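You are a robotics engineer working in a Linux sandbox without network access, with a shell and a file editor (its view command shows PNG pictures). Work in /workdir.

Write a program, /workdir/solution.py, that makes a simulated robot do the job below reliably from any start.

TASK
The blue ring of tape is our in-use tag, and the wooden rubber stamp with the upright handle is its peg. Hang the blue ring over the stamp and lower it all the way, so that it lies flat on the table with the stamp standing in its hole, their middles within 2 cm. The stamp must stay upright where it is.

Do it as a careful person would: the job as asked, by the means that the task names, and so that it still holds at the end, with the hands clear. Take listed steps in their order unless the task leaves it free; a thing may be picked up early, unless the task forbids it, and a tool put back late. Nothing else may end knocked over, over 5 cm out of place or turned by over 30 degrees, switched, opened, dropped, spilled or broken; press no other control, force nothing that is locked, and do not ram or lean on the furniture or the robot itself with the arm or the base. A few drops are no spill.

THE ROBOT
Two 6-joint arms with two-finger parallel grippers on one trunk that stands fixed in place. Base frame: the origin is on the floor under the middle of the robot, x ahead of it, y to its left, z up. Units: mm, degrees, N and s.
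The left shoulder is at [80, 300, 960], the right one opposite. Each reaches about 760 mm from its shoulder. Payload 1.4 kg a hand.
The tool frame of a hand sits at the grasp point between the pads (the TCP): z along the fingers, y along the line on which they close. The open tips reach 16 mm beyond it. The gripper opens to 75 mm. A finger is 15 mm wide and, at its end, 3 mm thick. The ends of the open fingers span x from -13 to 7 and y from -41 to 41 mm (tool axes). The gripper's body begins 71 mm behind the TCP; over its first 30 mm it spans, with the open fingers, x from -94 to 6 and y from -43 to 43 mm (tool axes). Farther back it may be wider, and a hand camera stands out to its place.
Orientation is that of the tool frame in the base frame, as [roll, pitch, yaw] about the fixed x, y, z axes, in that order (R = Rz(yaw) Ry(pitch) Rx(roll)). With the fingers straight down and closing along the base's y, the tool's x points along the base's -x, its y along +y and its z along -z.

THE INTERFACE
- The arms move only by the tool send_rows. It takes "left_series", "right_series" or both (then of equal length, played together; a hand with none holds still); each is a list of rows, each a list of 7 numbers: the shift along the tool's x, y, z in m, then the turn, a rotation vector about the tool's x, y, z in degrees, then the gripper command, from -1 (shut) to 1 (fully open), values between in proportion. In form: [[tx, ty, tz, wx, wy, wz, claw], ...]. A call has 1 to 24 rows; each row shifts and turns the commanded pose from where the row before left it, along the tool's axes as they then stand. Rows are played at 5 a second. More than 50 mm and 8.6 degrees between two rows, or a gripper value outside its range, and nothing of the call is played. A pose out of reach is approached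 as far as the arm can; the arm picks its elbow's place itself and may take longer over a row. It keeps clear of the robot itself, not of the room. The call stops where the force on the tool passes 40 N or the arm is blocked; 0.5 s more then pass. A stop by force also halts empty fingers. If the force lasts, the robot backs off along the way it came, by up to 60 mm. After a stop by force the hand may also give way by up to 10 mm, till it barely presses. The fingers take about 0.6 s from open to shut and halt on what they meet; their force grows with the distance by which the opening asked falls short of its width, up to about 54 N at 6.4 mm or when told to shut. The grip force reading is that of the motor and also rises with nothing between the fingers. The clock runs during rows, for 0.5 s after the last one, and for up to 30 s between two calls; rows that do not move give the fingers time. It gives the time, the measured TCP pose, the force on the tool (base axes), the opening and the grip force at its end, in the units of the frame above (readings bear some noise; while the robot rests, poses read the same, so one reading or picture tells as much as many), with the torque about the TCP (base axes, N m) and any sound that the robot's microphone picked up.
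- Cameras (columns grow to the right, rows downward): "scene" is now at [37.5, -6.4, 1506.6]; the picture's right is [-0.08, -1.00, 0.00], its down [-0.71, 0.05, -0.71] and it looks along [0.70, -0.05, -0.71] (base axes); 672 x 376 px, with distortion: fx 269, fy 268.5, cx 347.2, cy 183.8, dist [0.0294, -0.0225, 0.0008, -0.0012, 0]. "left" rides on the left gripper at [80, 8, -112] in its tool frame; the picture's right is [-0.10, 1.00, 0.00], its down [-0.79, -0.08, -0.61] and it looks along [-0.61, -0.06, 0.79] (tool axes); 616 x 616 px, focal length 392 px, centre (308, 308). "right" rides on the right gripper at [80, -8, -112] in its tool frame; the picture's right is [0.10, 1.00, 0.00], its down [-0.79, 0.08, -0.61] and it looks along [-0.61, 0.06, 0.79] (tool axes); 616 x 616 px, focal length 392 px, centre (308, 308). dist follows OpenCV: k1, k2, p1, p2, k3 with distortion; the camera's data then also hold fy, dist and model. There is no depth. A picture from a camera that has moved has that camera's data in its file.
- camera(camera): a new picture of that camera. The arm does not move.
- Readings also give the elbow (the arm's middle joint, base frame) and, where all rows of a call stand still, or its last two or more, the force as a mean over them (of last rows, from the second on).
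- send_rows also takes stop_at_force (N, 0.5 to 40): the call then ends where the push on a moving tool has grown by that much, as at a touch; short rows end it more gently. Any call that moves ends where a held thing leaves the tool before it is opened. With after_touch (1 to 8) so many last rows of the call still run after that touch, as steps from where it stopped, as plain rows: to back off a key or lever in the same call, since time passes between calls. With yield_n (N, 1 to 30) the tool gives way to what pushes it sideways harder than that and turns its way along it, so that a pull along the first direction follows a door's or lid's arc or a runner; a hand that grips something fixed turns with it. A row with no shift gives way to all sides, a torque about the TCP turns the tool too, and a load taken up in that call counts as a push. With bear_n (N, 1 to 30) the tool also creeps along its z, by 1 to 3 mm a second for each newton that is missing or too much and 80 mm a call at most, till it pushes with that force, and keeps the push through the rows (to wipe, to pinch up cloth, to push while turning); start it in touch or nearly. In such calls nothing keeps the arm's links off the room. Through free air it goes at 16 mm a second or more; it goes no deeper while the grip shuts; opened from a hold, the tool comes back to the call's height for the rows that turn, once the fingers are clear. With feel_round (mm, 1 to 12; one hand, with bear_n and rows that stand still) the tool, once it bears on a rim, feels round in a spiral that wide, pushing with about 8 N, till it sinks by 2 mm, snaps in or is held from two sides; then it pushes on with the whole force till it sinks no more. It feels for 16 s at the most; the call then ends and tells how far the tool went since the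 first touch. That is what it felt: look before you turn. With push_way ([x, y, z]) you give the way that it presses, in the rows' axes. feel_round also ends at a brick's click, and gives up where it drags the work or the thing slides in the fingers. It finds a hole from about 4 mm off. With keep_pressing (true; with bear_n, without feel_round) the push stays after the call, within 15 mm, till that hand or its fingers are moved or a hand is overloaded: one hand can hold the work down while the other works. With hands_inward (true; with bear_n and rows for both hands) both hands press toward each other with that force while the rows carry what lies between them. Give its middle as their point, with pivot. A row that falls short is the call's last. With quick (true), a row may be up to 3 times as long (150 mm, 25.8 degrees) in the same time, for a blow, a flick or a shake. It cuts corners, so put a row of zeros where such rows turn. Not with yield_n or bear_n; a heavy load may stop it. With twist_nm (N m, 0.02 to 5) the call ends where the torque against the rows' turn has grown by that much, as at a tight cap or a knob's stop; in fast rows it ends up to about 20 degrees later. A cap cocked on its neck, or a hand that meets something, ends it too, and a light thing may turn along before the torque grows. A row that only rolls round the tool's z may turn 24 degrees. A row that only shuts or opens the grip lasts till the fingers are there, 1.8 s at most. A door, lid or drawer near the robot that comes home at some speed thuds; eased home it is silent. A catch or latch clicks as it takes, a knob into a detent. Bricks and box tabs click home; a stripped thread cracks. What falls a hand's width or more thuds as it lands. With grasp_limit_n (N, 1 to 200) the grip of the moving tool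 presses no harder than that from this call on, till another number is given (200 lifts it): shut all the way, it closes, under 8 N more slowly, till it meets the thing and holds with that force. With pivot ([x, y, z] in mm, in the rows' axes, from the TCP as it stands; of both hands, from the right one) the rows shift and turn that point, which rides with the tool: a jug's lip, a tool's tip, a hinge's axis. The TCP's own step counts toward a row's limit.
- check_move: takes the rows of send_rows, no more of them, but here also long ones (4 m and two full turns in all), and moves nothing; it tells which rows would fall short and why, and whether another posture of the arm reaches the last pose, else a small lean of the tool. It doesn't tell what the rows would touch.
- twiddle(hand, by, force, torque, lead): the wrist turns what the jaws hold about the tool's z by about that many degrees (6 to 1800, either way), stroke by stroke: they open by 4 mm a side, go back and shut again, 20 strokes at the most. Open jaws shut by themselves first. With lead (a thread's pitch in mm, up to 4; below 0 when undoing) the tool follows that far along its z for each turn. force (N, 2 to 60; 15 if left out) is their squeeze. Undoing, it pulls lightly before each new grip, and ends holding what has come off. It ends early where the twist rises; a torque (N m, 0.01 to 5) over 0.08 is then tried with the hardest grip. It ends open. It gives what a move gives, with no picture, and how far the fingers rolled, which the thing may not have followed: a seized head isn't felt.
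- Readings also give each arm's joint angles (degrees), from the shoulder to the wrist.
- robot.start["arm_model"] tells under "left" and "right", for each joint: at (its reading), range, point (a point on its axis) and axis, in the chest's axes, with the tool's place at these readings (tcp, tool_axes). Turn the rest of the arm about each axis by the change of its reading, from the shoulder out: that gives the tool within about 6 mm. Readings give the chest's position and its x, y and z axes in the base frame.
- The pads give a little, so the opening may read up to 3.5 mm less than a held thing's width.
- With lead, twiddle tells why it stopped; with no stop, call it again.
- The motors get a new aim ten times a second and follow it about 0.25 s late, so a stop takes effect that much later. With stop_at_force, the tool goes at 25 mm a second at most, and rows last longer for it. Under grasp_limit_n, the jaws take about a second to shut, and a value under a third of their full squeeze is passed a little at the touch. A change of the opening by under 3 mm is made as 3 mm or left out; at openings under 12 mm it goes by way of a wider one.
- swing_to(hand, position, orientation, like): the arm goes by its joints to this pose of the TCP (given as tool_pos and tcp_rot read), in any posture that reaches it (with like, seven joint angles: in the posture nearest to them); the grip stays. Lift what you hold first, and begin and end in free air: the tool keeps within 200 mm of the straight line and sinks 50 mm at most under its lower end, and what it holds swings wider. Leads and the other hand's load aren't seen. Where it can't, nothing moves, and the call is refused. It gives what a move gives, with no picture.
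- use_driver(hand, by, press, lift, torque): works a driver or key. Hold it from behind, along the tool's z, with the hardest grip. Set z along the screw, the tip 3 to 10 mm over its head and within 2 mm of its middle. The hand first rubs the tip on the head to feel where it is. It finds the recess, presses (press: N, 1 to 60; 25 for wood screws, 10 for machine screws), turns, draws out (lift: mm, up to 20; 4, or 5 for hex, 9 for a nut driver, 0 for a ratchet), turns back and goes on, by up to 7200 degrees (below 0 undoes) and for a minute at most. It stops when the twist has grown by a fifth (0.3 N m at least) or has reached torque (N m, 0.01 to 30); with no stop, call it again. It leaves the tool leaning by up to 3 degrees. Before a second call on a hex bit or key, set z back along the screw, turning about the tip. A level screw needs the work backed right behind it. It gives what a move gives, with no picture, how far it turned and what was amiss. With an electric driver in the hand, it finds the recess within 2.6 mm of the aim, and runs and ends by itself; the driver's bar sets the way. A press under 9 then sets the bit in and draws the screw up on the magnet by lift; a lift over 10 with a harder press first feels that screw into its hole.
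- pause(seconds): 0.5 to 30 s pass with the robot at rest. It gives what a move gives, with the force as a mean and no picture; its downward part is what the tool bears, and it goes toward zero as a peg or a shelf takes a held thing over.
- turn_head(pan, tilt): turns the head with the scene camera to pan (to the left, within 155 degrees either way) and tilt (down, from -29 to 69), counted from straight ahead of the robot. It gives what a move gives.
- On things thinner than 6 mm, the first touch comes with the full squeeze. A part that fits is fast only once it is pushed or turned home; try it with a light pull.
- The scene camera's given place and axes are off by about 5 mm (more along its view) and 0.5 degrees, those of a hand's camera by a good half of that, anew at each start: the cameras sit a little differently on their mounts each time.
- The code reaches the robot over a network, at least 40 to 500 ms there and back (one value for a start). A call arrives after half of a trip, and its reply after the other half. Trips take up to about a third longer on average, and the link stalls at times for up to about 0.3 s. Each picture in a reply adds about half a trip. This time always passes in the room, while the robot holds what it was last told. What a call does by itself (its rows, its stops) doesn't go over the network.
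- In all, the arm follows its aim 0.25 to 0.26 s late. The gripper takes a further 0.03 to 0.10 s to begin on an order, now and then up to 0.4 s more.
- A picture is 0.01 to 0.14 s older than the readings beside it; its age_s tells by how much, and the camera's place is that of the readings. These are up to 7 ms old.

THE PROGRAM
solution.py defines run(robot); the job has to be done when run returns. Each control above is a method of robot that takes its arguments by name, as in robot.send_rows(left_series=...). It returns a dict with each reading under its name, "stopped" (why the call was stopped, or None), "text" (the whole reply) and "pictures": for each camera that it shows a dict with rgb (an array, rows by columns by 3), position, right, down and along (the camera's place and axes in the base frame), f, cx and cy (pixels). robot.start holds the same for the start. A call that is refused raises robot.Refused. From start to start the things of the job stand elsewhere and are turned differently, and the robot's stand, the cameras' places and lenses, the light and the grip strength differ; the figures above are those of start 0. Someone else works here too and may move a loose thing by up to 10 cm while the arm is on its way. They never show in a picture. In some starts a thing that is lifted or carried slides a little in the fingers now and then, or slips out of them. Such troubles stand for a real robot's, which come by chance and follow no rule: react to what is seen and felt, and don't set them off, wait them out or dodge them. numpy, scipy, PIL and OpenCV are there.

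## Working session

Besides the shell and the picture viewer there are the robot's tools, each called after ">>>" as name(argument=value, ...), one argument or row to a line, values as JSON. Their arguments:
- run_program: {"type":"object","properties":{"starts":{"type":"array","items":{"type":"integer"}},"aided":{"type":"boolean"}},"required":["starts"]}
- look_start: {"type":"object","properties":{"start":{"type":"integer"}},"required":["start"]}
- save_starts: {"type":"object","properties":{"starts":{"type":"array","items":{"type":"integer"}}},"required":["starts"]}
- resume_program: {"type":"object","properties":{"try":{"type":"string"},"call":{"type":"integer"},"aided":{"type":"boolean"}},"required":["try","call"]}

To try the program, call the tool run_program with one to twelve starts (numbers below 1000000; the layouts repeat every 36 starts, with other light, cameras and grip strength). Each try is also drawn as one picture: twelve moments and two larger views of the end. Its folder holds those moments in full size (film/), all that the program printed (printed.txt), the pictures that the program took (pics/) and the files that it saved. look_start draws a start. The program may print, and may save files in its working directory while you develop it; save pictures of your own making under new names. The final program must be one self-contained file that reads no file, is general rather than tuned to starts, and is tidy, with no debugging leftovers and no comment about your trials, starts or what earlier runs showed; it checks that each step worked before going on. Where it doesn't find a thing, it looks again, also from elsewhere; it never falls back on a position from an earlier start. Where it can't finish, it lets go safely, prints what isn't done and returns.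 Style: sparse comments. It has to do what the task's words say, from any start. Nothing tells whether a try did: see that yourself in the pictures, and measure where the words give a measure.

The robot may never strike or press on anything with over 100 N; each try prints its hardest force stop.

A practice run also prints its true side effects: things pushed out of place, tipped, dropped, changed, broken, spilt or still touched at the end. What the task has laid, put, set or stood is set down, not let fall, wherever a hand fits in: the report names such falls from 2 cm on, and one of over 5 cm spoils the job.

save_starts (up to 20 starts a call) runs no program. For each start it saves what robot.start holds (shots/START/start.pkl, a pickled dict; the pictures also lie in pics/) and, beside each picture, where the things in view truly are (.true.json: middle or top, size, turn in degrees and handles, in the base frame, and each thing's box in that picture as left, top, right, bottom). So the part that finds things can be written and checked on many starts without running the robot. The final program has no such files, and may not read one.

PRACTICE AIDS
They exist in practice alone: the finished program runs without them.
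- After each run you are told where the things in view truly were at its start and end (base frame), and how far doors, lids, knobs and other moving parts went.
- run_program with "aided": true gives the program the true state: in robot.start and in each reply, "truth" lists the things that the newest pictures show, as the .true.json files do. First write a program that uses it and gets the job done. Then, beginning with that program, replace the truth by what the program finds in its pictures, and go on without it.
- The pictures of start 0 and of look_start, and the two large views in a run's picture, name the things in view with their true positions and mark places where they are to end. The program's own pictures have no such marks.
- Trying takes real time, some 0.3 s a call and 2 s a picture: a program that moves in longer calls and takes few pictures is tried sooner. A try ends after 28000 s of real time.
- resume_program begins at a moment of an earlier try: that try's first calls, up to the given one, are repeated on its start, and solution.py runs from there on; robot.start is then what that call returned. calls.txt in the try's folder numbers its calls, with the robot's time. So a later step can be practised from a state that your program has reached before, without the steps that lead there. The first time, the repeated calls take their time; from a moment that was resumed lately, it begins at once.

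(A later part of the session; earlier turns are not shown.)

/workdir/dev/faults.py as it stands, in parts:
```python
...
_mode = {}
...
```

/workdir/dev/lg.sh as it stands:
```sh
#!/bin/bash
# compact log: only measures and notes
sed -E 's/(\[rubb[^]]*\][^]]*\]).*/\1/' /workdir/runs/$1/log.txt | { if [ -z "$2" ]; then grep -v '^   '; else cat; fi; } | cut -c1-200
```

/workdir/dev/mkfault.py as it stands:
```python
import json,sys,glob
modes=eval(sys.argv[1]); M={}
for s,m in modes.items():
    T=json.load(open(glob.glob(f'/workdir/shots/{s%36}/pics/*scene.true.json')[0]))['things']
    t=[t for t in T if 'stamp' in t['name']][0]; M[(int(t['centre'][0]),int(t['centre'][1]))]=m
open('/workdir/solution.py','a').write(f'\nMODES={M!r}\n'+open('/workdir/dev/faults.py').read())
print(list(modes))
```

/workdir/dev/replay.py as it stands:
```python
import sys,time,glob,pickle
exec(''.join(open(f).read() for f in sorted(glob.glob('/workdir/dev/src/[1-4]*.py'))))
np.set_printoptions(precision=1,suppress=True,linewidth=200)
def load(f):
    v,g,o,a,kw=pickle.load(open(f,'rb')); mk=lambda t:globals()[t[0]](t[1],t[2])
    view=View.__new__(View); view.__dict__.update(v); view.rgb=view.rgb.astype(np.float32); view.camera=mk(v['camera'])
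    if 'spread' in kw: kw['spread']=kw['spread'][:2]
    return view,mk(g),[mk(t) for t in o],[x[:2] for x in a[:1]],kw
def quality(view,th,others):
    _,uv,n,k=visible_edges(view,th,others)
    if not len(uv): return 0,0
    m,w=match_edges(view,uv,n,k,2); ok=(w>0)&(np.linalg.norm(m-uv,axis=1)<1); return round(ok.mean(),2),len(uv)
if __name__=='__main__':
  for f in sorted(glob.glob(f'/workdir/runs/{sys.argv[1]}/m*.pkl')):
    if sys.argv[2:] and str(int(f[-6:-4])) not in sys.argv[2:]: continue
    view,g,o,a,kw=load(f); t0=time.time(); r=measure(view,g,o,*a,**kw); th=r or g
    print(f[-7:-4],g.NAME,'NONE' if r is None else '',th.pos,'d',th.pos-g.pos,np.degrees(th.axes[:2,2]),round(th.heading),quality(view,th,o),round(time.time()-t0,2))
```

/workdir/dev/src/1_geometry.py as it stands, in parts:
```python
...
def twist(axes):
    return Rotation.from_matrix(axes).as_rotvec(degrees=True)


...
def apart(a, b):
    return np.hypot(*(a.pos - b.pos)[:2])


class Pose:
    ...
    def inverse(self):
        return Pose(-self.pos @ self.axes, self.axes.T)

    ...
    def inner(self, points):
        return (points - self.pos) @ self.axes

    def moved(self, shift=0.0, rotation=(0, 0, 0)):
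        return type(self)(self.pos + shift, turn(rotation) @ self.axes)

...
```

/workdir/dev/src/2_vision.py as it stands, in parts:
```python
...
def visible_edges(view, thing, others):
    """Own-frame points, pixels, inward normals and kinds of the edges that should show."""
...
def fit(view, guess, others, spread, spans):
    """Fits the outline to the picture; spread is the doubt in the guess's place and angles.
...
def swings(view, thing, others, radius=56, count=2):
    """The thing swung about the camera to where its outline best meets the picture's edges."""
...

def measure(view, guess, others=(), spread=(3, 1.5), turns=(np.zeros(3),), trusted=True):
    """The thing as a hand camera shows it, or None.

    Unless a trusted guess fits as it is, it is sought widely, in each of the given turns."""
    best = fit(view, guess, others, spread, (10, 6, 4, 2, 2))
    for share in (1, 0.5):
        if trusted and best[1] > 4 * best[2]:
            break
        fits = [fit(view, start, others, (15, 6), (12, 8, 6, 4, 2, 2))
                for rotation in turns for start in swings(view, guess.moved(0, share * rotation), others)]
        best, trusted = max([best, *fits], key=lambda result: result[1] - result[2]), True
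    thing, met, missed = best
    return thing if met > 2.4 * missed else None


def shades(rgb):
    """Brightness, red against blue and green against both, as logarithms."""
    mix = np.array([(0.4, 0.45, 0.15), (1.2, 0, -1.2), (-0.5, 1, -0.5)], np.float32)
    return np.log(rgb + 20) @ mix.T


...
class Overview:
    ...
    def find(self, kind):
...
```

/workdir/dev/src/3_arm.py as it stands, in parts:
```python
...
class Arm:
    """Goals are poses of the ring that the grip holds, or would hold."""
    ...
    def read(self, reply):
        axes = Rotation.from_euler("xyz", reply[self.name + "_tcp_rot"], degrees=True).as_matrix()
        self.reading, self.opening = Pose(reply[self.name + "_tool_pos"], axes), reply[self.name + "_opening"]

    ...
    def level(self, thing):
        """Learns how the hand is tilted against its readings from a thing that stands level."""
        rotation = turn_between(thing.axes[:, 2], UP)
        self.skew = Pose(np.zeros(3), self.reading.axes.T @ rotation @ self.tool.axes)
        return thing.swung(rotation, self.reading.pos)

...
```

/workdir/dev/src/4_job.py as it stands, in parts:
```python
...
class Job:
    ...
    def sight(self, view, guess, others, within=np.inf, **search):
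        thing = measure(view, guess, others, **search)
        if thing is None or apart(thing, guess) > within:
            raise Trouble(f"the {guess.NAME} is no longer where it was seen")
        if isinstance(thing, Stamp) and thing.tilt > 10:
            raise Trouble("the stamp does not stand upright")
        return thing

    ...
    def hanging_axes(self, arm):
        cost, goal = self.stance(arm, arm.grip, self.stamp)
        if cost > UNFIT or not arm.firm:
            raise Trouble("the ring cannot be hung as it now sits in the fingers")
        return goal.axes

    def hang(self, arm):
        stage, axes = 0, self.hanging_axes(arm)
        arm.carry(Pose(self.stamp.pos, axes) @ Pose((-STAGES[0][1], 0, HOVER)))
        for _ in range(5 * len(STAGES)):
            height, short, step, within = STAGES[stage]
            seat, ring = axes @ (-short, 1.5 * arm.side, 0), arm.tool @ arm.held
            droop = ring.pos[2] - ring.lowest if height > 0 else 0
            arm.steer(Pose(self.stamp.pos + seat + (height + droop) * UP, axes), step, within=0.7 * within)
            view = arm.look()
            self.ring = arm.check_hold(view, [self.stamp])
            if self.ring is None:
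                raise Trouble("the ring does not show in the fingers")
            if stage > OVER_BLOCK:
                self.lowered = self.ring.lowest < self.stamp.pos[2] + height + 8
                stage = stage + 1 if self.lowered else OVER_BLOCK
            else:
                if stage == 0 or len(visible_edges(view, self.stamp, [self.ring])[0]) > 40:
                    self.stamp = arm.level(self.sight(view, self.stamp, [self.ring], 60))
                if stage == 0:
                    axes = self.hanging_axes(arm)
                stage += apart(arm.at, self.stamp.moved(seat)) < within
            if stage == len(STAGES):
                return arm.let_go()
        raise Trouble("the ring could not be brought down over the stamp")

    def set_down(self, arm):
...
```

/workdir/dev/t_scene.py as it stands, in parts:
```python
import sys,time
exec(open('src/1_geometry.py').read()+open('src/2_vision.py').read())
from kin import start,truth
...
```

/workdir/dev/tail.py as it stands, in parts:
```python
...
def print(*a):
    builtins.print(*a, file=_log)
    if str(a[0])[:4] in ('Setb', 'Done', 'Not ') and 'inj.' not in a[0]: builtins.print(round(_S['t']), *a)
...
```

View /workdir/view/a.png

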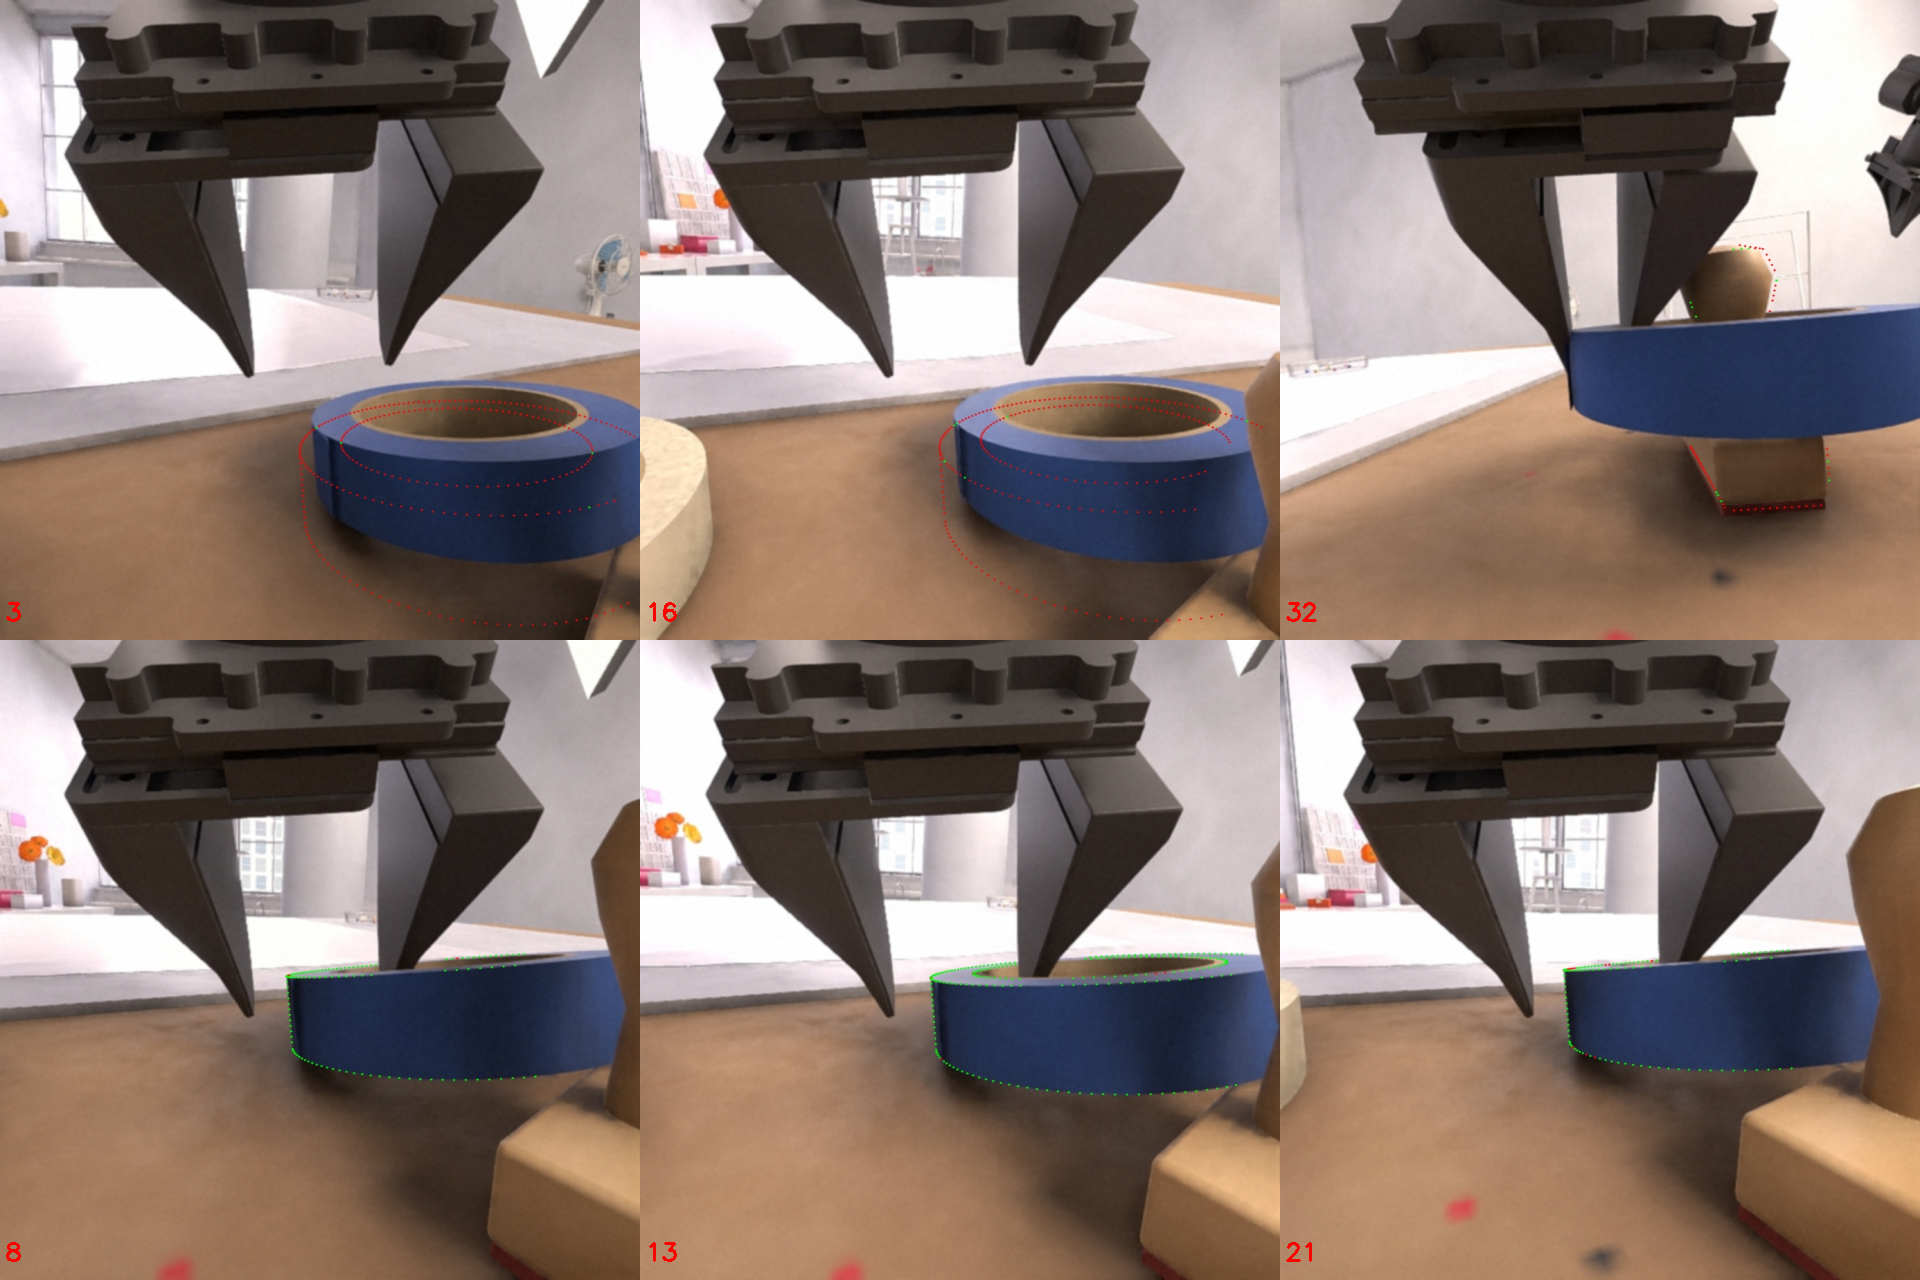

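```bash
cd /workdir/dev; cat > t_fail.py <<'E'
from replay import *
import re,os
for f in sorted(glob.glob('/workdir/runs/*/log.txt')):
    d=os.path.dirname(f)
    if int(os.path.basename(d)[:3])<12: continue
    for l in open(f):
        m=re.match(r' M(\d+) (blue ring|stamp) NONE',l)
        if m: print(os.path.basename(d),l[:150].rstrip())
E
python3 t_fail.py | cut -c1-170 | tail -70
```

```text
013_start77  M3 blue ring NONE [ 540.7 -192.5  911.1] d[0. 0. 0.] tilt [-0.  0.] h-1 q0.03/271 0.3s [mask [464.0, -196.0, 912.0] t0] [rubb [539.0, -46.0, 939.0] t
013_start82  M3 blue ring NONE [554.  -93.9 893.1] d[0. 0. 0.] tilt [-0.  0.] h0 q0.04/278 0.3s [mask [604.0, -150.0, 912.0] t0] [rubb [537.0, 11.0, 939.0] t0 y-9
013_start82  M6 blue ring NONE [ 603.7 -153.7  893.4] d[0. 0. 0.] tilt [-0. -0.] h-2 q0.06/272 0.3s [mask [525.0, -113.0, 912.0] t0] [rubb [537.0, 11.0, 939.0] t0
013_start84  M3 blue ring NONE [ 605.6 -138.3  896.3] d[0. 0. 0.] tilt [-0.  0.] h0 q0.05/272 0.3s [mask [575.0, -117.0, 912.0] t0] [rubb [551.0, 56.0, 939.0] t0
013_start85  M3 blue ring NONE [ 660.5 -203.9  895.2] d[0. 0. 0.] tilt [-0. -0.] h-0 q0.06/281 0.2s [mask [615.0, -255.0, 912.0] t0] [rubb [572.0, -32.0, 939.0] t
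013_start86  M3 blue ring NONE [ 624.5 -149.8  897.6] d[0. 0. 0.] tilt [-0.  0.] h0 q0.02/282 0.3s [mask [606.0, -217.0, 912.0] t0] [rubb [493.0, 104.0, 939.0] t0
014_start124  M3 blue ring NONE [ 527.6 -101.3  911.9] d[0. 0. 0.] tilt [ 0. -0.] h-2 q0.03/280 0.3s [mask [493.0, -116.0, 912.0] t0] [rubb [600.0, 112.0, 939.0] t
014_start127  M3 blue ring NONE [ 440.4 -211.5  900.7] d[0. 0. 0.] tilt [-0.  0.] h0 q0.03/274 0.2s [mask [431.0, -269.0, 912.0] t0] [rubb [518.0, 9.0, 939.0] t0 y
014_start128  M3 blue ring NONE [ 599.6 -189.   902.8] d[0. 0. 0.] tilt [-0.  0.] h-0 q0.01/274 0.3s [mask [663.0, -232.0, 912.0] t0] [rubb [541.0, -3.0, 939.0] t0
014_start132  M3 blue ring NONE [ 583.7 -150.2  891.2] d[0. 0. 0.] tilt [-0. -0.] h0 q0.01/265 0.2s [mask [541.0, -92.0, 912.0] t0] [rubb [543.0, 44.0, 939.0] t0 y
014_start136  M3 blue ring NONE [ 538.9 -187.4  913.8] d[0. 0. 0.] tilt [0. 0.] h-0 q0.04/280 0.3s [mask [510.0, -98.0, 912.0] t0] [rubb [583.0, 17.0, 939.0] t0 y-
015_start143  M3 blue ring NONE [522.8 -84.8 899.6] d[0. 0. 0.] tilt [-0. -0.] h0 q0.01/252 0.3s [mask [474.0, 5.0, 912.0] t0] [rubb [584.0, 38.0, 939.0] t0 y-90.0
015_start155  M12 blue ring NONE [608.5  65.  900. ] d[0. 0. 0.] tilt [0. 0.] h-0 q0.09/313 0.3s [mask [576.0, 62.0, 956.0] t90] [rubb [638.0, 24.0, 939.0] t0 y-90
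015_start155  M13 blue ring NONE [608.5  65.  900. ] d[0. 0. 0.] tilt [0. 0.] h-0 q0.08/313 0.3s [mask [576.0, 62.0, 956.0] t90] [rubb [638.0, 24.0, 939.0] t0 y-90
015_start155  M14 blue ring NONE [608.5  65.  900. ] d[0. 0. 0.] tilt [0. 0.] h-0 q0.08/315 0.3s [mask [576.0, 62.0, 956.0] t90] [rubb [638.0, 24.0, 939.0] t0 y-90
015_start155  M15 blue ring NONE [608.5  65.  900. ] d[0. 0. 0.] tilt [0. 0.] h-0 q0.10/314 0.3s [mask [576.0, 62.0, 956.0] t90] [rubb [638.0, 24.0, 939.0] t0 y-90
015_start155  M16 blue ring NONE [608.5  65.  900. ] d[0. 0. 0.] tilt [0. 0.] h-0 q0.10/314 0.3s [mask [576.0, 62.0, 956.0] t90] [rubb [638.0, 24.0, 939.0] t0 y-90
015_start155  M17 blue ring NONE [608.5  65.  900. ] d[0. 0. 0.] tilt [0. 0.] h-0 q0.07/315 0.3s [mask [576.0, 62.0, 956.0] t90] [rubb [638.0, 24.0, 939.0] t0 y-90
015_start155  M18 blue ring NONE [608.5  65.  900. ] d[0. 0. 0.] tilt [0. 0.] h-0 q0.08/315 0.3s [mask [576.0, 62.0, 956.0] t90] [rubb [638.0, 24.0, 939.0] t0 y-90
015_start155  M19 blue ring NONE [608.5  65.  900. ] d[0. 0. 0.] tilt [0. 0.] h-0 q0.09/315 0.3s [mask [576.0, 62.0, 956.0] t90] [rubb [638.0, 24.0, 939.0] t0 y-90
016_start181  M3 blue ring NONE [ 516.4 -217.6  907.3] d[0. 0. 0.] tilt [ 0. -0.] h3 q0.05/276 0.2s [mask [440.0, -249.0, 912.0] t0] [rubb [458.0, -18.0, 939.0] t0
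016_start183  M3 blue ring NONE [ 487.9 -116.   907.4] d[0. 0. 0.] tilt [-0. -0.] h0 q0.06/278 0.3s [mask [552.0, -81.0, 913.0] t0] [rubb [469.0, 95.0, 939.0] t0 y
016_start207  M3 blue ring NONE [ 574.9 -184.5  890.4] d[0. 0. 0.] tilt [-0. -0.] h-1 q0.01/274 0.2s [mask [621.0, -210.0, 912.0] t0] [rubb [544.0, 35.0, 939.0] t0
019_start256  M3 blue ring NONE [ 599.4 -117.   915.9] d[0. 0. 0.] tilt [-0. -0.] h3 q0.07/279 0.3s [mask [567.0, -51.0, 912.0] t0] [rubb [466.0, 27.0, 939.0] t0 y
019_start256  M20 stamp NONE [465.8  38.4 910.6] d[0. 0. 0.] tilt [ 0. -0.] h-92 q0.33/105 0.2s [mask [469.0, 27.0, 982.0] t1] [rubb [466.0, 27.0, 939.0] t0 y-90.0
019_start281  M6 blue ring NONE [ 624.1 -288.1  900. ] d[0. 0. 0.] tilt [0. 0.] h-0 q0.05/324 0.2s [mask [564.0, -215.0, 912.0] t0] [rubb [456.0, 115.0, 939.0] t0
019_start281  M8 blue ring NONE [ 622.3 -285.2  900. ] d[0. 0. 0.] tilt [0. 0.] h-0 q0.05/324 0.3s [mask [564.0, -215.0, 912.0] t0] [rubb [456.0, 115.0, 939.0] t0
020_start260  M2 stamp NONE [609.2 -16.2 900.7] d[0. 0. 0.] tilt [0. 0.] h-100 q0.10/248 1.8s [mask [655.0, -156.0, 912.0] t0] [rubb [526.0, 45.0, 939.0] t0 y-90.0
020_start260  M4 stamp NONE [605.3 -19.7 898.9] d[0. 0. 0.] tilt [0. 0.] h-100 q0.09/245 1.4s [mask [655.0, -156.0, 912.0] t0] [rubb [526.0, 45.0, 939.0] t0 y-90.0
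020_start260  M6 stamp NONE [610.8 -19.8 900.2] d[0. 0. 0.] tilt [0. 0.] h-100 q0.08/246 1.7s [mask [655.0, -156.0, 912.0] t0] [rubb [526.0, 45.0, 939.0] t0 y-90.0
020_start260  M8 stamp NONE [613.9 -18.  900.8] d[0. 0. 0.] tilt [0. 0.] h-100 q0.12/248 1.5s [mask [655.0, -156.0, 912.0] t0] [rubb [526.0, 45.0, 939.0] t0 y-90.0
020_start260  M10 stamp NONE [606.8 -15.1 899.2] d[0. 0. 0.] tilt [0. 0.] h-100 q0.04/245 1.7s [mask [655.0, -156.0, 912.0] t0] [rubb [526.0, 45.0, 939.0] t0 y-90.
020_start260  M12 stamp NONE [604.  -16.6 899.9] d[0. 0. 0.] tilt [0. 0.] h-100 q0.06/246 1.8s [mask [655.0, -156.0, 912.0] t0] [rubb [526.0, 45.0, 939.0] t0 y-90.
020_start260  M14 stamp NONE [614.5 -18.5 901. ] d[0. 0. 0.] tilt [0. 0.] h-100 q0.12/248 1.7s [mask [655.0, -156.0, 912.0] t0] [rubb [526.0, 45.0, 939.0] t0 y-90.
020_start260  M16 stamp NONE [607.8 -20.4 899. ] d[0. 0. 0.] tilt [0. 0.] h-100 q0.09/245 1.8s [mask [655.0, -156.0, 912.0] t0] [rubb [526.0, 45.0, 939.0] t0 y-90.
020_start260  M18 stamp NONE [612.5 -20.1 899.9] d[0. 0. 0.] tilt [0. 0.] h-100 q0.07/246 1.5s [mask [655.0, -156.0, 912.0] t0] [rubb [526.0, 45.0, 939.0] t0 y-90.
020_start260  M20 stamp NONE [608.9 -17.2 901. ] d[0. 0. 0.] tilt [0. 0.] h-100 q0.11/248 1.9s [mask [655.0, -156.0, 912.0] t0] [rubb [526.0, 45.0, 939.0] t0 y-90.
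020_start260  M22 stamp NONE [611.7 -19.4 899.1] d[0. 0. 0.] tilt [0. 0.] h-100 q0.10/245 1.9s [mask [655.0, -156.0, 912.0] t0] [rubb [526.0, 45.0, 939.0] t0 y-90.
020_start268  M1 blue ring NONE [ 583.4 -152.3  900. ] d[0. 0. 0.] tilt [0. 0.] h-0 q0.04/325 0.3s [mask [533.0, -90.0, 912.0] t0] [rubb [600.0, 112.0, 939.0] t0 y
020_start268  M4 blue ring NONE [542.5 -87.4 894.3] d[0. 0. 0.] tilt [-0. -0.] h12 q0.03/287 0.2s [mask [543.0, -152.0, 912.0] t0] [rubb [600.0, 112.0, 939.0] t0 y
020_start268  M5 blue ring NONE [ 618.7 -244.5  900. ] d[0. 0. 0.] tilt [0. 0.] h-0 q0.07/325 0.3s [mask [543.0, -152.0, 912.0] t0] [rubb [600.0, 112.0, 939.0] t0
020_start268  M6 blue ring NONE [ 619.4 -244.   900. ] d[0. 0. 0.] tilt [0. 0.] h-0 q0.05/324 0.3s [mask [543.0, -152.0, 912.0] t0] [rubb [600.0, 112.0, 939.0] t0
020_start268  M7 blue ring NONE [ 627.2 -259.2  900. ] d[0. 0. 0.] tilt [0. 0.] h-0 q0.03/325 0.3s [mask [543.0, -152.0, 912.0] t0] [rubb [600.0, 112.0, 939.0] t0
020_start268  M8 blue ring NONE [ 611.6 -270.4  900. ] d[0. 0. 0.] tilt [0. 0.] h-0 q0.04/325 0.3s [mask [543.0, -152.0, 912.0] t0] [rubb [600.0, 112.0, 939.0] t0
020_start268  M9 blue ring NONE [ 633.2 -258.3  900. ] d[0. 0. 0.] tilt [0. 0.] h-0 q0.03/325 0.3s [mask [543.0, -152.0, 912.0] t0] [rubb [600.0, 112.0, 939.0] t0
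020_start268  M10 blue ring NONE [ 633.8 -257.8  900. ] d[0. 0. 0.] tilt [0. 0.] h-0 q0.01/325 0.3s [mask [543.0, -152.0, 912.0] t0] [rubb [600.0, 112.0, 939.0] t0
020_start268  M11 blue ring NONE [ 613.7 -271.3  900. ] d[0. 0. 0.] tilt [0. 0.] h-0 q0.04/325 0.3s [mask [543.0, -152.0, 912.0] t0] [rubb [600.0, 112.0, 939.0] t0
020_start268  M12 blue ring NONE [ 613.  -270.5  900. ] d[0. 0. 0.] tilt [0. 0.] h-0 q0.05/324 0.3s [mask [543.0, -152.0, 912.0] t0] [rubb [600.0, 112.0, 939.0] t0
020_start268  M13 blue ring NONE [ 613.3 -270.2  900. ] d[0. 0. 0.] tilt [0. 0.] h-0 q0.04/324 0.3s [mask [543.0, -152.0, 912.0] t0] [rubb [600.0, 112.0, 939.0] t0
020_start276  M1 blue ring NONE [ 648.3 -191.9  900. ] d[0. 0. 0.] tilt [0. 0.] h-0 q0.07/325 0.3s [mask [579.0, -148.0, 912.0] t0] [rubb [543.0, 44.0, 939.0] t0 y
020_start276  M2 blue ring NONE [ 648.4 -191.8  900. ] d[0. 0. 0.] tilt [0. 0.] h-0 q0.06/324 0.4s [mask [579.0, -148.0, 912.0] t0] [rubb [543.0, 44.0, 939.0] t0 y
020_start276  M3 blue ring NONE [ 648.1 -191.1  900. ] d[0. 0. 0.] tilt [0. 0.] h-0 q0.05/325 0.4s [mask [579.0, -148.0, 912.0] t0] [rubb [543.0, 44.0, 939.0] t0 y
020_start276  M4 blue ring NONE [ 649.  -191.6  900. ] d[0. 0. 0.] tilt [0. 0.] h-0 q0.05/325 0.3s [mask [579.0, -148.0, 912.0] t0] [rubb [543.0, 44.0, 939.0] t0 y
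020_start276  M5 blue ring NONE [ 649.7 -192.2  900. ] d[0. 0. 0.] tilt [0. 0.] h-0 q0.05/324 0.4s [mask [579.0, -148.0, 912.0] t0] [rubb [543.0, 44.0, 939.0] t0 y
020_start276  M6 blue ring NONE [ 650.1 -191.7  900. ] d[0. 0. 0.] tilt [0. 0.] h-0 q0.05/324 0.4s [mask [579.0, -148.0, 912.0] t0] [rubb [543.0, 44.0, 939.0] t0 y
020_start276  M7 blue ring NONE [ 649.7 -191.2  900. ] d[0. 0. 0.] tilt [0. 0.] h-0 q0.05/325 0.3s [mask [579.0, -148.0, 912.0] t0] [rubb [543.0, 44.0, 939.0] t0 y
020_start276  M8 blue ring NONE [ 648.9 -190.2  900. ] d[0. 0. 0.] tilt [0. 0.] h-0 q0.06/324 0.4s [mask [579.0, -148.0, 912.0] t0] [rubb [543.0, 44.0, 939.0] t0 y
020_start276  M9 blue ring NONE [ 661.5 -203.7  900. ] d[0. 0. 0.] tilt [0. 0.] h-0 q0.03/324 0.3s [mask [579.0, -148.0, 912.0] t0] [rubb [543.0, 44.0, 939.0] t0 y
020_start276  M10 blue ring NONE [ 651.3 -191.7  900. ] d[0. 0. 0.] tilt [0. 0.] h-0 q0.05/325 0.3s [mask [579.0, -148.0, 912.0] t0] [rubb [543.0, 44.0, 939.0] t0
020_start276  M11 blue ring NONE [ 649.1 -193.9  900. ] d[0. 0. 0.] tilt [0. 0.] h-0 q0.04/324 0.3s [mask [579.0, -148.0, 912.0] t0] [rubb [543.0, 44.0, 939.0] t0
020_start276  M12 blue ring NONE [ 651.6 -191.5  900. ] d[0. 0. 0.] tilt [0. 0.] h-0 q0.05/325 0.3s [mask [579.0, -148.0, 912.0] t0] [rubb [543.0, 44.0, 939.0] t0
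020_start276  M13 blue ring NONE [ 660.3 -205.6  900. ] d[0. 0. 0.] tilt [0. 0.] h-0 q0.02/324 0.3s [mask [579.0, -148.0, 912.0] t0] [rubb [543.0, 44.0, 939.0] t0
020_start276  M14 blue ring NONE [ 660.  -205.2  900. ] d[0. 0. 0.] tilt [0. 0.] h-0 q0.04/325 0.3s [mask [579.0, -148.0, 912.0] t0] [rubb [543.0, 44.0, 939.0] t0
020_start276  M15 blue ring NONE [ 664.4 -198.7  900. ] d[0. 0. 0.] tilt [0. 0.] h-0 q0.03/324 0.3s [mask [579.0, -148.0, 912.0] t0] [rubb [543.0, 44.0, 939.0] t0
020_start286  M3 blue ring NONE [ 425.6 -102.3  901.4] d[0. 0. 0.] tilt [0. 0.] h-4 q0.01/274 0.3s [mask [459.0, -185.0, 912.0] t0] [rubb [471.0, 23.0, 939.0] t0 y
021_start254  M3 blue ring NONE [ 512.1 -153.4  907.6] d[0. 0. 0.] tilt [ 0. -0.] h0 q0.01/273 0.4s [mask [457.0, -201.0, 912.0] t0] [rubb [422.0, 22.0, 939.0] t0
021_start283  M3 blue ring NONE [ 533.  -191.5  897.2] d[0. 0. 0.] tilt [ 0. -0.] h5 q0.02/275 0.4s [mask [535.0, -245.0, 913.0] t0] [rubb [556.0, 49.0, 939.0] t0
025_start1018  M3 blue ring NONE [587.5  17.9 902.4] d[0. 0. 0.] tilt [14.   4.5] h-1 q0.01/274 0.3s [mask [593.0, 13.0, 923.0] t12] [rubb [519.0, 32.0, 939.0] t0 y
025_start1018  M16 blue ring NONE [585.9  26.6 902.5] d[0. 0. 0.] tilt [14.   4.8] h-1 q0.02/249 0.4s [mask [592.0, 21.0, 923.0] t12] [rubb [519.0, 32.0, 939.0] t0
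025_start1018  M32 stamp NONE [518.9  29.4 896.2] d[0. 0. 0.] tilt [0. 0.] h-71 q0.17/70 0.2s [mask [519.0, 31.0, 941.0] t0] [rubb [519.0, 32.0, 939.0] t0 y-74.0] [
```

```bash
cd /workdir/dev; cat > t_slips.py <<'E'
import re,os,glob
n=0
for f in sorted(glob.glob('/workdir/runs/*/log.txt')):
    d=os.path.basename(os.path.dirname(f)); L=open(f).read().split('\n'); n+=1
    if any('inj' in l for l in L): continue
    stamp=None; ph=''
    for i,l in enumerate(L):
        if l.startswith('>> '): ph=l.split()[1]
        m=re.match(r'<< survey \[(.*?)\] \[(.*?)\]',l)
        if m: stamp=[float(x) for x in m.group(2).split()][:2]
        if 'Setback' in l and ('slipped' in l or 'left the tool' in l):
            prev=[x for x in L[:i] if x.startswith('   ')][-2:]
            at=[[round(float(v)) for v in re.search(r'at \[(.*?)\]',p).group(1).split()] for p in prev]
            nx=[re.match(r'<< survey \[(.*?)\] \[(.*?)\]',x) for x in L[i:] if x.startswith('<< survey')][:1]
            if nx:
                r=[float(x) for x in nx[0].group(1).split()][:2]; s=[float(x) for x in nx[0].group(2).split()][:2]
                print(d,ph,at,'ring-stamp',round(((r[0]-s[0])**2+(r[1]-s[1])**2)**.5),'stamp moved',round(((stamp[0]-s[0])**2+(stamp[1]-s[1])**2)**.5))
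print(n)
E
python3 t_slips.py
```

```text
012_start47 pick [[628, -175, 904], [630, -175, 910]] ring-stamp 201 stamp moved 0
017_start115 hang [[595, -68, 934], [591, -62, 1013]] ring-stamp 213 stamp moved 0
018_start248 pick [[573, -72, 942], [573, -72, 942]] ring-stamp 205 stamp moved 0
021_start263 hang [[510, -134, 945], [512, -134, 1043]] ring-stamp 267 stamp moved 36
024_start1018 hang [[598, -148, 942], [600, -147, 949]] ring-stamp 163 stamp moved 0
025_start1018 pick [[596, 8, 940], [596, 8, 940]] ring-stamp 86 stamp moved 0
025_start1018 pick [[588, 15, 917], [596, 13, 939]] ring-stamp 85 stamp moved 0
025_start1018 pick [[451, -120, 925], [452, -128, 916]] ring-stamp 175 stamp moved 0
118
```

```bash
cd /workdir/dev; ./lg.sh 021_start263 | grep -E 'survey|Setback' | cut -c1-170; for s in 1004 1005 1009; do echo == $s; cat ../runs/022_start$s/printed.txt; done; for s in 1015 1016; do echo == $s; cat ../runs/023_start$s/printed.txt; done
cat > t_m32.py <<'E'
from replay import *
for run,n in (('025_start1018',32),('019_start256',20),('025_start1018',3),('025_start1018',16)):
    view,g,o,a,kw=load(f'/workdir/runs/{run}/m{n:02d}.pkl')
    b=fit(view,g,o,(3,1.5),(10,6,4,2,2)); print(run,n,'direct',b[0].pos-g.pos,b[0].tilt,b[1:])
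    for s in swings(view,g,o):
        b=fit(view,s,o,(15,6),(12,8,6,4,2,2)); print('  swing',s.pos-g.pos,'->',b[0].pos-g.pos,b[0].tilt,b[1:])
    for k in (0.9,1.1,1.2):
        gg=g.moved((k-1)*(g.pos-view.camera.pos))
        for s in swings(view,gg,o):
            b=fit(view,s,o,(15,6),(12,8,6,4,2,2)); print('  scale',k,s.pos-g.pos,'->',b[0].pos-g.pos,round(b[0].tilt,1),b[1:])
E
python3 t_m32.py
```

```text
>> survey 0
<< survey [ 621.7 -173.   900. ] [677.6   8.6 900. ] -80 [mask [626.0, -174.0, 912.0] t0] [rubb [638.0, 24.0, 939.0] t0 y-90.0]
>> survey 97.7
<< survey [ 512.4 -122.7  900. ] [676.9   8.8 900. ] -80 [mask [518.0, -124.0, 912.0] t0] [rubb [638.0, 24.0, 939.0] t0 y-90.0]
Setback: the ring slipped out of the fingers.
>> survey 168.4
<< survey [ 480.2 -185.3  900. ] [644.9  24.7 900. ] -80 [mask [485.0, -187.0, 912.0] t0] [rubb [638.0, 24.0, 939.0] t0 y-90.0]
== 1004
Setback: the ring slipped out of the fingers.
Setback: the ring slipped out of the fingers.
Done: the blue ring lies flat round the stamp.
== 1005
Setback: the blue ring is no longer where it was seen.
Setback: the ring slipped out of the fingers.
Setback: the ring does not show in the fingers.
Setback: the ring slipped out of the fingers.
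Done: the blue ring lies flat round the stamp.
== 1009
Setback: the blue ring is no longer where it was seen.
Setback: the ring slid in the fingers as it was lifted.
Done: the blue ring lies flat round the stamp.
== 1015
Setback: the ring slipped out of the fingers.
Setback: the ring slipped out of the fingers.
Setback: the ring slipped out of the fingers.
Done: the blue ring lies flat round the stamp.
== 1016
Setback: the ring slipped out of the fingers.
Setback: the ring slipped out of the fingers.
Done: the blue ring lies flat round the stamp.
025_start1018 32 direct [ 1.3  2.1 -0.4] 0.4636855423643956 (41, 28)
  swing [ 3.  1. -2.] -> [ 2.8  3.5 -0.4] 1.411849403580947 (42, 28)
  swing [ 8.   1.4 -2. ] -> [ 7.1  5.8 -0.4] 1.6768053000196506 (31, 34)
  scale 0.9 [ 3.4 18.3 -1.6] -> [ 4.3 15.4 -1.6] 2.1 (35, 37)
  scale 0.9 [ 3.8 16.8  2. ] -> [ 3.4 18.1  1.5] 6.5 (37, 31)
  scale 1.1 [  1.3 -17.2   0.5] -> [ 0.3 -1.1 -0.1] 1.2 (28, 40)
  scale 1.1 [ -2.1 -13.9  -8.7] -> [-4.9  2.  -6.3] 12.5 (44, 34)
  scale 1.2 [ -4.2 -24.4 -25. ] -> [ -5.1  -5.1 -18.2] 11.4 (46, 72)
  scale 1.2 [  6.7 -23.3 -25.9] -> [  5.1 -20.4 -25.2] 7.3 (29, 71)
019_start256 20 direct [-1.5 -1.4  3.4] 0.6864394384252354 (65, 38)
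  swing [-3.5  1.3  2.6] -> [-1.2 -2.4  4.1] 0.8243701938834386 (66, 36)
  swing [-3.7  4.5  6.7] -> [-1.7 -0.6  3.6] 2.0505904174819776 (68, 44)
  scale 0.9 [  2.8 -13.9  12.3] -> [ 0.  -6.7  6.3] 3.0 (67, 35)
  scale 0.9 [  3.6 -11.8  14.8] -> [ 0.3 -7.5  5.6] 6.2 (78, 25)
  scale 1.1 [ -6.   13.4 -12.1] -> [-1.2 -2.2  4. ] 0.8 (67, 35)
  scale 1.1 [  0.6  14.2 -12.7] -> [ 0.7  7.7 -9.4] 8.3 (48, 64)
  scale 1.2 [ -0.6  27.1 -26.5] -> [ -2.5  35.5 -32.1] 5.0 (40, 87)
  scale 1.2 [-10.8  36.4 -12. ] -> [-9.  23.2 -7.4] 17.2 (57, 63)
025_start1018 3 direct [-0.5 -2.1 -0.1] 17.006942987674858 (12, 259)
  swing [ 1.4 -4.8  7.9] -> [-7.9  1.1 13.4] 13.22250052555572 (112, 142)
  swing [-1.7 -7.9  9.1] -> [-8.4  1.3 13.7] 13.344233986537537 (108, 143)
  scale 0.9 [-10.1   6.8  13.6] -> [-3.7  2.5 11. ] 14.0 (101, 161)
  scale 0.9 [-7.3  9.8 12.6] -> [-3.1  4.8 11. ] 14.7 (96, 169)
  scale 1.1 [ 14.7 -14.4   1.5] -> [ 6.7 -6.9  7.9] 15.2 (276, 4)
  scale 1.1 [ 11.3 -17.9   2.8] -> [ 6.7 -6.9  7.9] 15.1 (275, 4)
  scale 1.2 [ 28.4 -21.7  -7.4] -> [ 26.4 -18.1  -5.3] 11.7 (91, 229)
  scale 1.2 [ 23.3 -28.6  -3.6] -> [ 6.8 -6.9  7.9] 15.2 (276, 3)
025_start1018 16 direct [ 2.  -2.5 -1.7] 14.850121900336271 (11, 236)
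  swing [ 2.1 -5.4  8. ] -> [-5.3 -2.5 12.1] 12.009786672975434 (97, 140)
  swing [ 4.5 -1.5  6.9] -> [-2.7 -3.4 10.7] 11.695239163643748 (92, 147)
  scale 0.9 [-11.3   3.   15. ] -> [-4.5  1.8 11.4] 13.3 (95, 149)
  scale 0.9 [-9.1  6.4 14. ] -> [-5.5  5.2 12.2] 14.1 (96, 154)
  scale 1.1 [ 16.9 -12.    1. ] -> [ 7.8 -6.6  7.6] 14.4 (254, 8)
  scale 1.1 [ 15.1 -15.7   2.7] -> [ 7.7 -6.6  7.6] 14.4 (256, 8)
  scale 1.2 [ 32.3 -17.2  -6.5] -> [ 7.7 -6.6  7.6] 14.4 (256, 8)
  scale 1.2 [ 28.9 -23.5  -4.1] -> [ 7.7 -6.6  7.6] 14.4 (254, 8)
```

```bash
cd /workdir/dev; python3 - <<'E'
import re
p='src/2_vision.py'; s=open(p).read()
old=s[s.index('def measure('):s.index('def shades(')]
new='''def measure(view, guess, others=(), spread=(3, 1.5), turns=(np.zeros(3),), trusted=True):
    """The thing as a hand camera shows it, or None.

    Unless a trusted guess fits as it is, it is sought widely: in the given turns, farther and nearer."""
    best, ray = fit(view, guess, others, spread, (10, 6, 4, 2, 2)), guess.pos - view.camera.pos
    for share, farther in ((1, 0), (0.5, 0), (1, 0.12), (1, -0.12)):
        if trusted and best[1] > (2.4 if farther else 4) * best[2]:
            break
        fits = [fit(view, start, others, (15, 6), (12, 8, 6, 4, 2, 2)) for rotation in turns
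                for start in swings(view, guess.moved(farther * ray, share * rotation), others)]
        best, trusted = max([best, *fits], key=lambda result: result[1] - result[2]), True
    thing, met, missed = best
    return thing if met > 2.4 * missed else None


'''
open(p,'w').write(s.replace(old,new))
p='src/4_job.py'; s=open(p).read()
old=s[s.index("                if stage == 0 or len(visible_edges"):s.index("                stage += apart(arm.at")]
new='''                if stage == 0:
                    self.stamp = arm.level(self.sight(view, self.stamp, [self.ring], 60))
                    axes = self.hanging_axes(arm)
                elif len(visible_edges(view, self.stamp, [self.ring])[0]) > 40:
                    with suppress(Trouble):  # The ring may hide too much of it for a fit.
                        self.stamp = arm.level(self.sight(view, self.stamp, [self.ring], 12))
'''
open(p,'w').write(s.replace(old,new))
E
cat >> faults.py <<'E'
_fsend0 = Arm.send
def _fsend(arm, path):
    m = _mode['m']
    if m and m[0] == 'carry' and not _mode['used'] and _mode.get('hanging') and arm.held and len(path) > 2:
        d = [apart(p @ arm.skew @ arm.grip.inverse(), _mode['job'].stamp) for p in path]
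        if d[-1] < 60:
            _mode['used'] = True; claw = (arm.opening + 5) / 37.5 - 1
            poses = [arm.aim, *path] + [path[-1]] * 3; d += [0] * 3
            rows = [[*(a.inner(b.pos) / 1000).tolist(), *twist(a.axes.T @ b.axes).tolist(), claw if x < m[1] else -1] for x, a, b in zip(d, poses, poses[1:])]
            arm.read(arm.robot.send_rows(**{arm.name + '_series': rows})); arm.aim = arm.reading
            arm.robot.pause(seconds=2); T = arm.robot.camera(camera='scene')['truth']
            builtins.print('slip', [(t['name'][:4], t['centre'], t.get('tilt'), t.get('yaw')) for t in T if t['name'][:4] in ('mask', 'rubb')][:2])
            return _fsend0(arm, [arm.aim] * 4)
    return _fsend0(arm, path)
Arm.send = _fsend
E
./build.sh; python3 mkfault.py "{300+i:('carry',d) for i,d in enumerate((150,140,130,120,110,100,90,80,70,60,50,40))}"
cat > t_reg.py <<'E'
from replay import *
import re,os
n=0;t0=time.time()
for f in sorted(glob.glob('/workdir/runs/*/log.txt')):
    d=os.path.dirname(f)
    if int(os.path.basename(d)[:3]) not in (13,14,15,16,19,21,25): continue
    for l in open(f):
        m=re.match(r' M(\d+) (blue ring|stamp) NONE',l)
        if m:
            try: view,g,o,a,kw=load(f'{d}/m{int(m.group(1)):02d}.pkl')
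            except Exception as e: continue
            t=time.time(); r=measure(view,g,o,*a,**kw)
            print(os.path.basename(d),m.group(1),None if r is None else (r.pos,round(r.tilt,1),quality(view,r,o)),round(time.time()-t,1),l[l.find('[mask'):][:40])
E
python3 t_reg.py
```

```text
built
[300, 301, 302, 303, 304, 305, 306, 307, 308, 309, 310, 311]
013_start76 20 None 0.5 [mask [468.0, 31.0, 940.0] t5] [rubb [46
013_start77 3 None 0.7 [mask [464.0, -196.0, 912.0] t0] [rubb [
013_start82 3 None 0.8 [mask [604.0, -150.0, 912.0] t0] [rubb [
013_start82 6 None 0.7 [mask [525.0, -113.0, 912.0] t0] [rubb [
013_start84 3 (array([ 581.7, -121.1,  899.3]), np.float64(0.2), (np.float64(0.99), 269)) 0.7 [mask [575.0, -117.0, 912.0] t0] [rubb [
013_start85 3 None 0.7 [mask [615.0, -255.0, 912.0] t0] [rubb [
013_start86 3 None 0.7 [mask [606.0, -217.0, 912.0] t0] [rubb [
014_start124 3 (array([ 491.1, -123.7,  915.8]), np.float64(0.2), (np.float64(0.99), 281)) 0.5 [mask [493.0, -116.0, 912.0] t0] [rubb [
014_start127 3 (array([ 434.6, -263.8,  900.7]), np.float64(0.4), (np.float64(1.0), 155)) 0.5 [mask [431.0, -269.0, 912.0] t0] [rubb [
014_start128 3 None 0.7 [mask [663.0, -232.0, 912.0] t0] [rubb [
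014_start132 3 None 0.8 [mask [541.0, -92.0, 912.0] t0] [rubb [5
014_start136 3 None 0.9 [mask [510.0, -98.0, 912.0] t0] [rubb [5
015_start143 3 None 0.5 [mask [474.0, 5.0, 912.0] t0] [rubb [584
015_start155 12 None 0.8 [mask [576.0, 62.0, 956.0] t90] [rubb [6
015_start155 13 None 0.8 [mask [576.0, 62.0, 956.0] t90] [rubb [6
015_start155 14 None 0.8 [mask [576.0, 62.0, 956.0] t90] [rubb [6
015_start155 15 None 0.8 [mask [576.0, 62.0, 956.0] t90] [rubb [6
015_start155 16 None 0.8 [mask [576.0, 62.0, 956.0] t90] [rubb [6
015_start155 17 None 0.7 [mask [576.0, 62.0, 956.0] t90] [rubb [6
015_start155 18 None 0.8 [mask [576.0, 62.0, 956.0] t90] [rubb [6
015_start155 19 None 0.7 [mask [576.0, 62.0, 956.0] t90] [rubb [6
016_start181 3 None 0.5 [mask [440.0, -249.0, 912.0] t0] [rubb [
016_start183 3 None 0.6 [mask [552.0, -81.0, 913.0] t0] [rubb [4
016_start207 3 None 0.7 [mask [621.0, -210.0, 912.0] t0] [rubb [
019_start256 3 None 0.7 [mask [567.0, -51.0, 912.0] t0] [rubb [4
019_start256 20 (array([466.1,  30.9, 916.2]), np.float64(6.2), (np.float64(0.76), 103)) 0.5 [mask [469.0, 27.0, 982.0] t1] [rubb [46
019_start281 6 None 0.7 [mask [564.0, -215.0, 912.0] t0] [rubb [
019_start281 8 None 0.6 [mask [564.0, -215.0, 912.0] t0] [rubb [
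021_start254 3 (array([ 463. , -198.5,  909.4]), np.float64(0.7), (np.float64(1.0), 103)) 0.7 [mask [457.0, -201.0, 912.0] t0] [rubb [
021_start283 3 (array([ 536. , -243.7,  899.6]), np.float64(1.4), (np.float64(0.98), 127)) 0.7 [mask [535.0, -245.0, 913.0] t0] [rubb [
025_start1018 3 (array([594.2,  11. , 910.3]), np.float64(15.2), (np.float64(0.98), 280)) 0.6 [mask [593.0, 13.0, 923.0] t12] [rubb [5
025_start1018 16 (array([593.6,  20. , 910. ]), np.float64(14.4), (np.float64(0.97), 264)) 0.5 [mask [592.0, 21.0, 923.0] t12] [rubb [5
025_start1018 32 None 0.4 [mask [519.0, 31.0, 941.0] t0] [rubb [51
```

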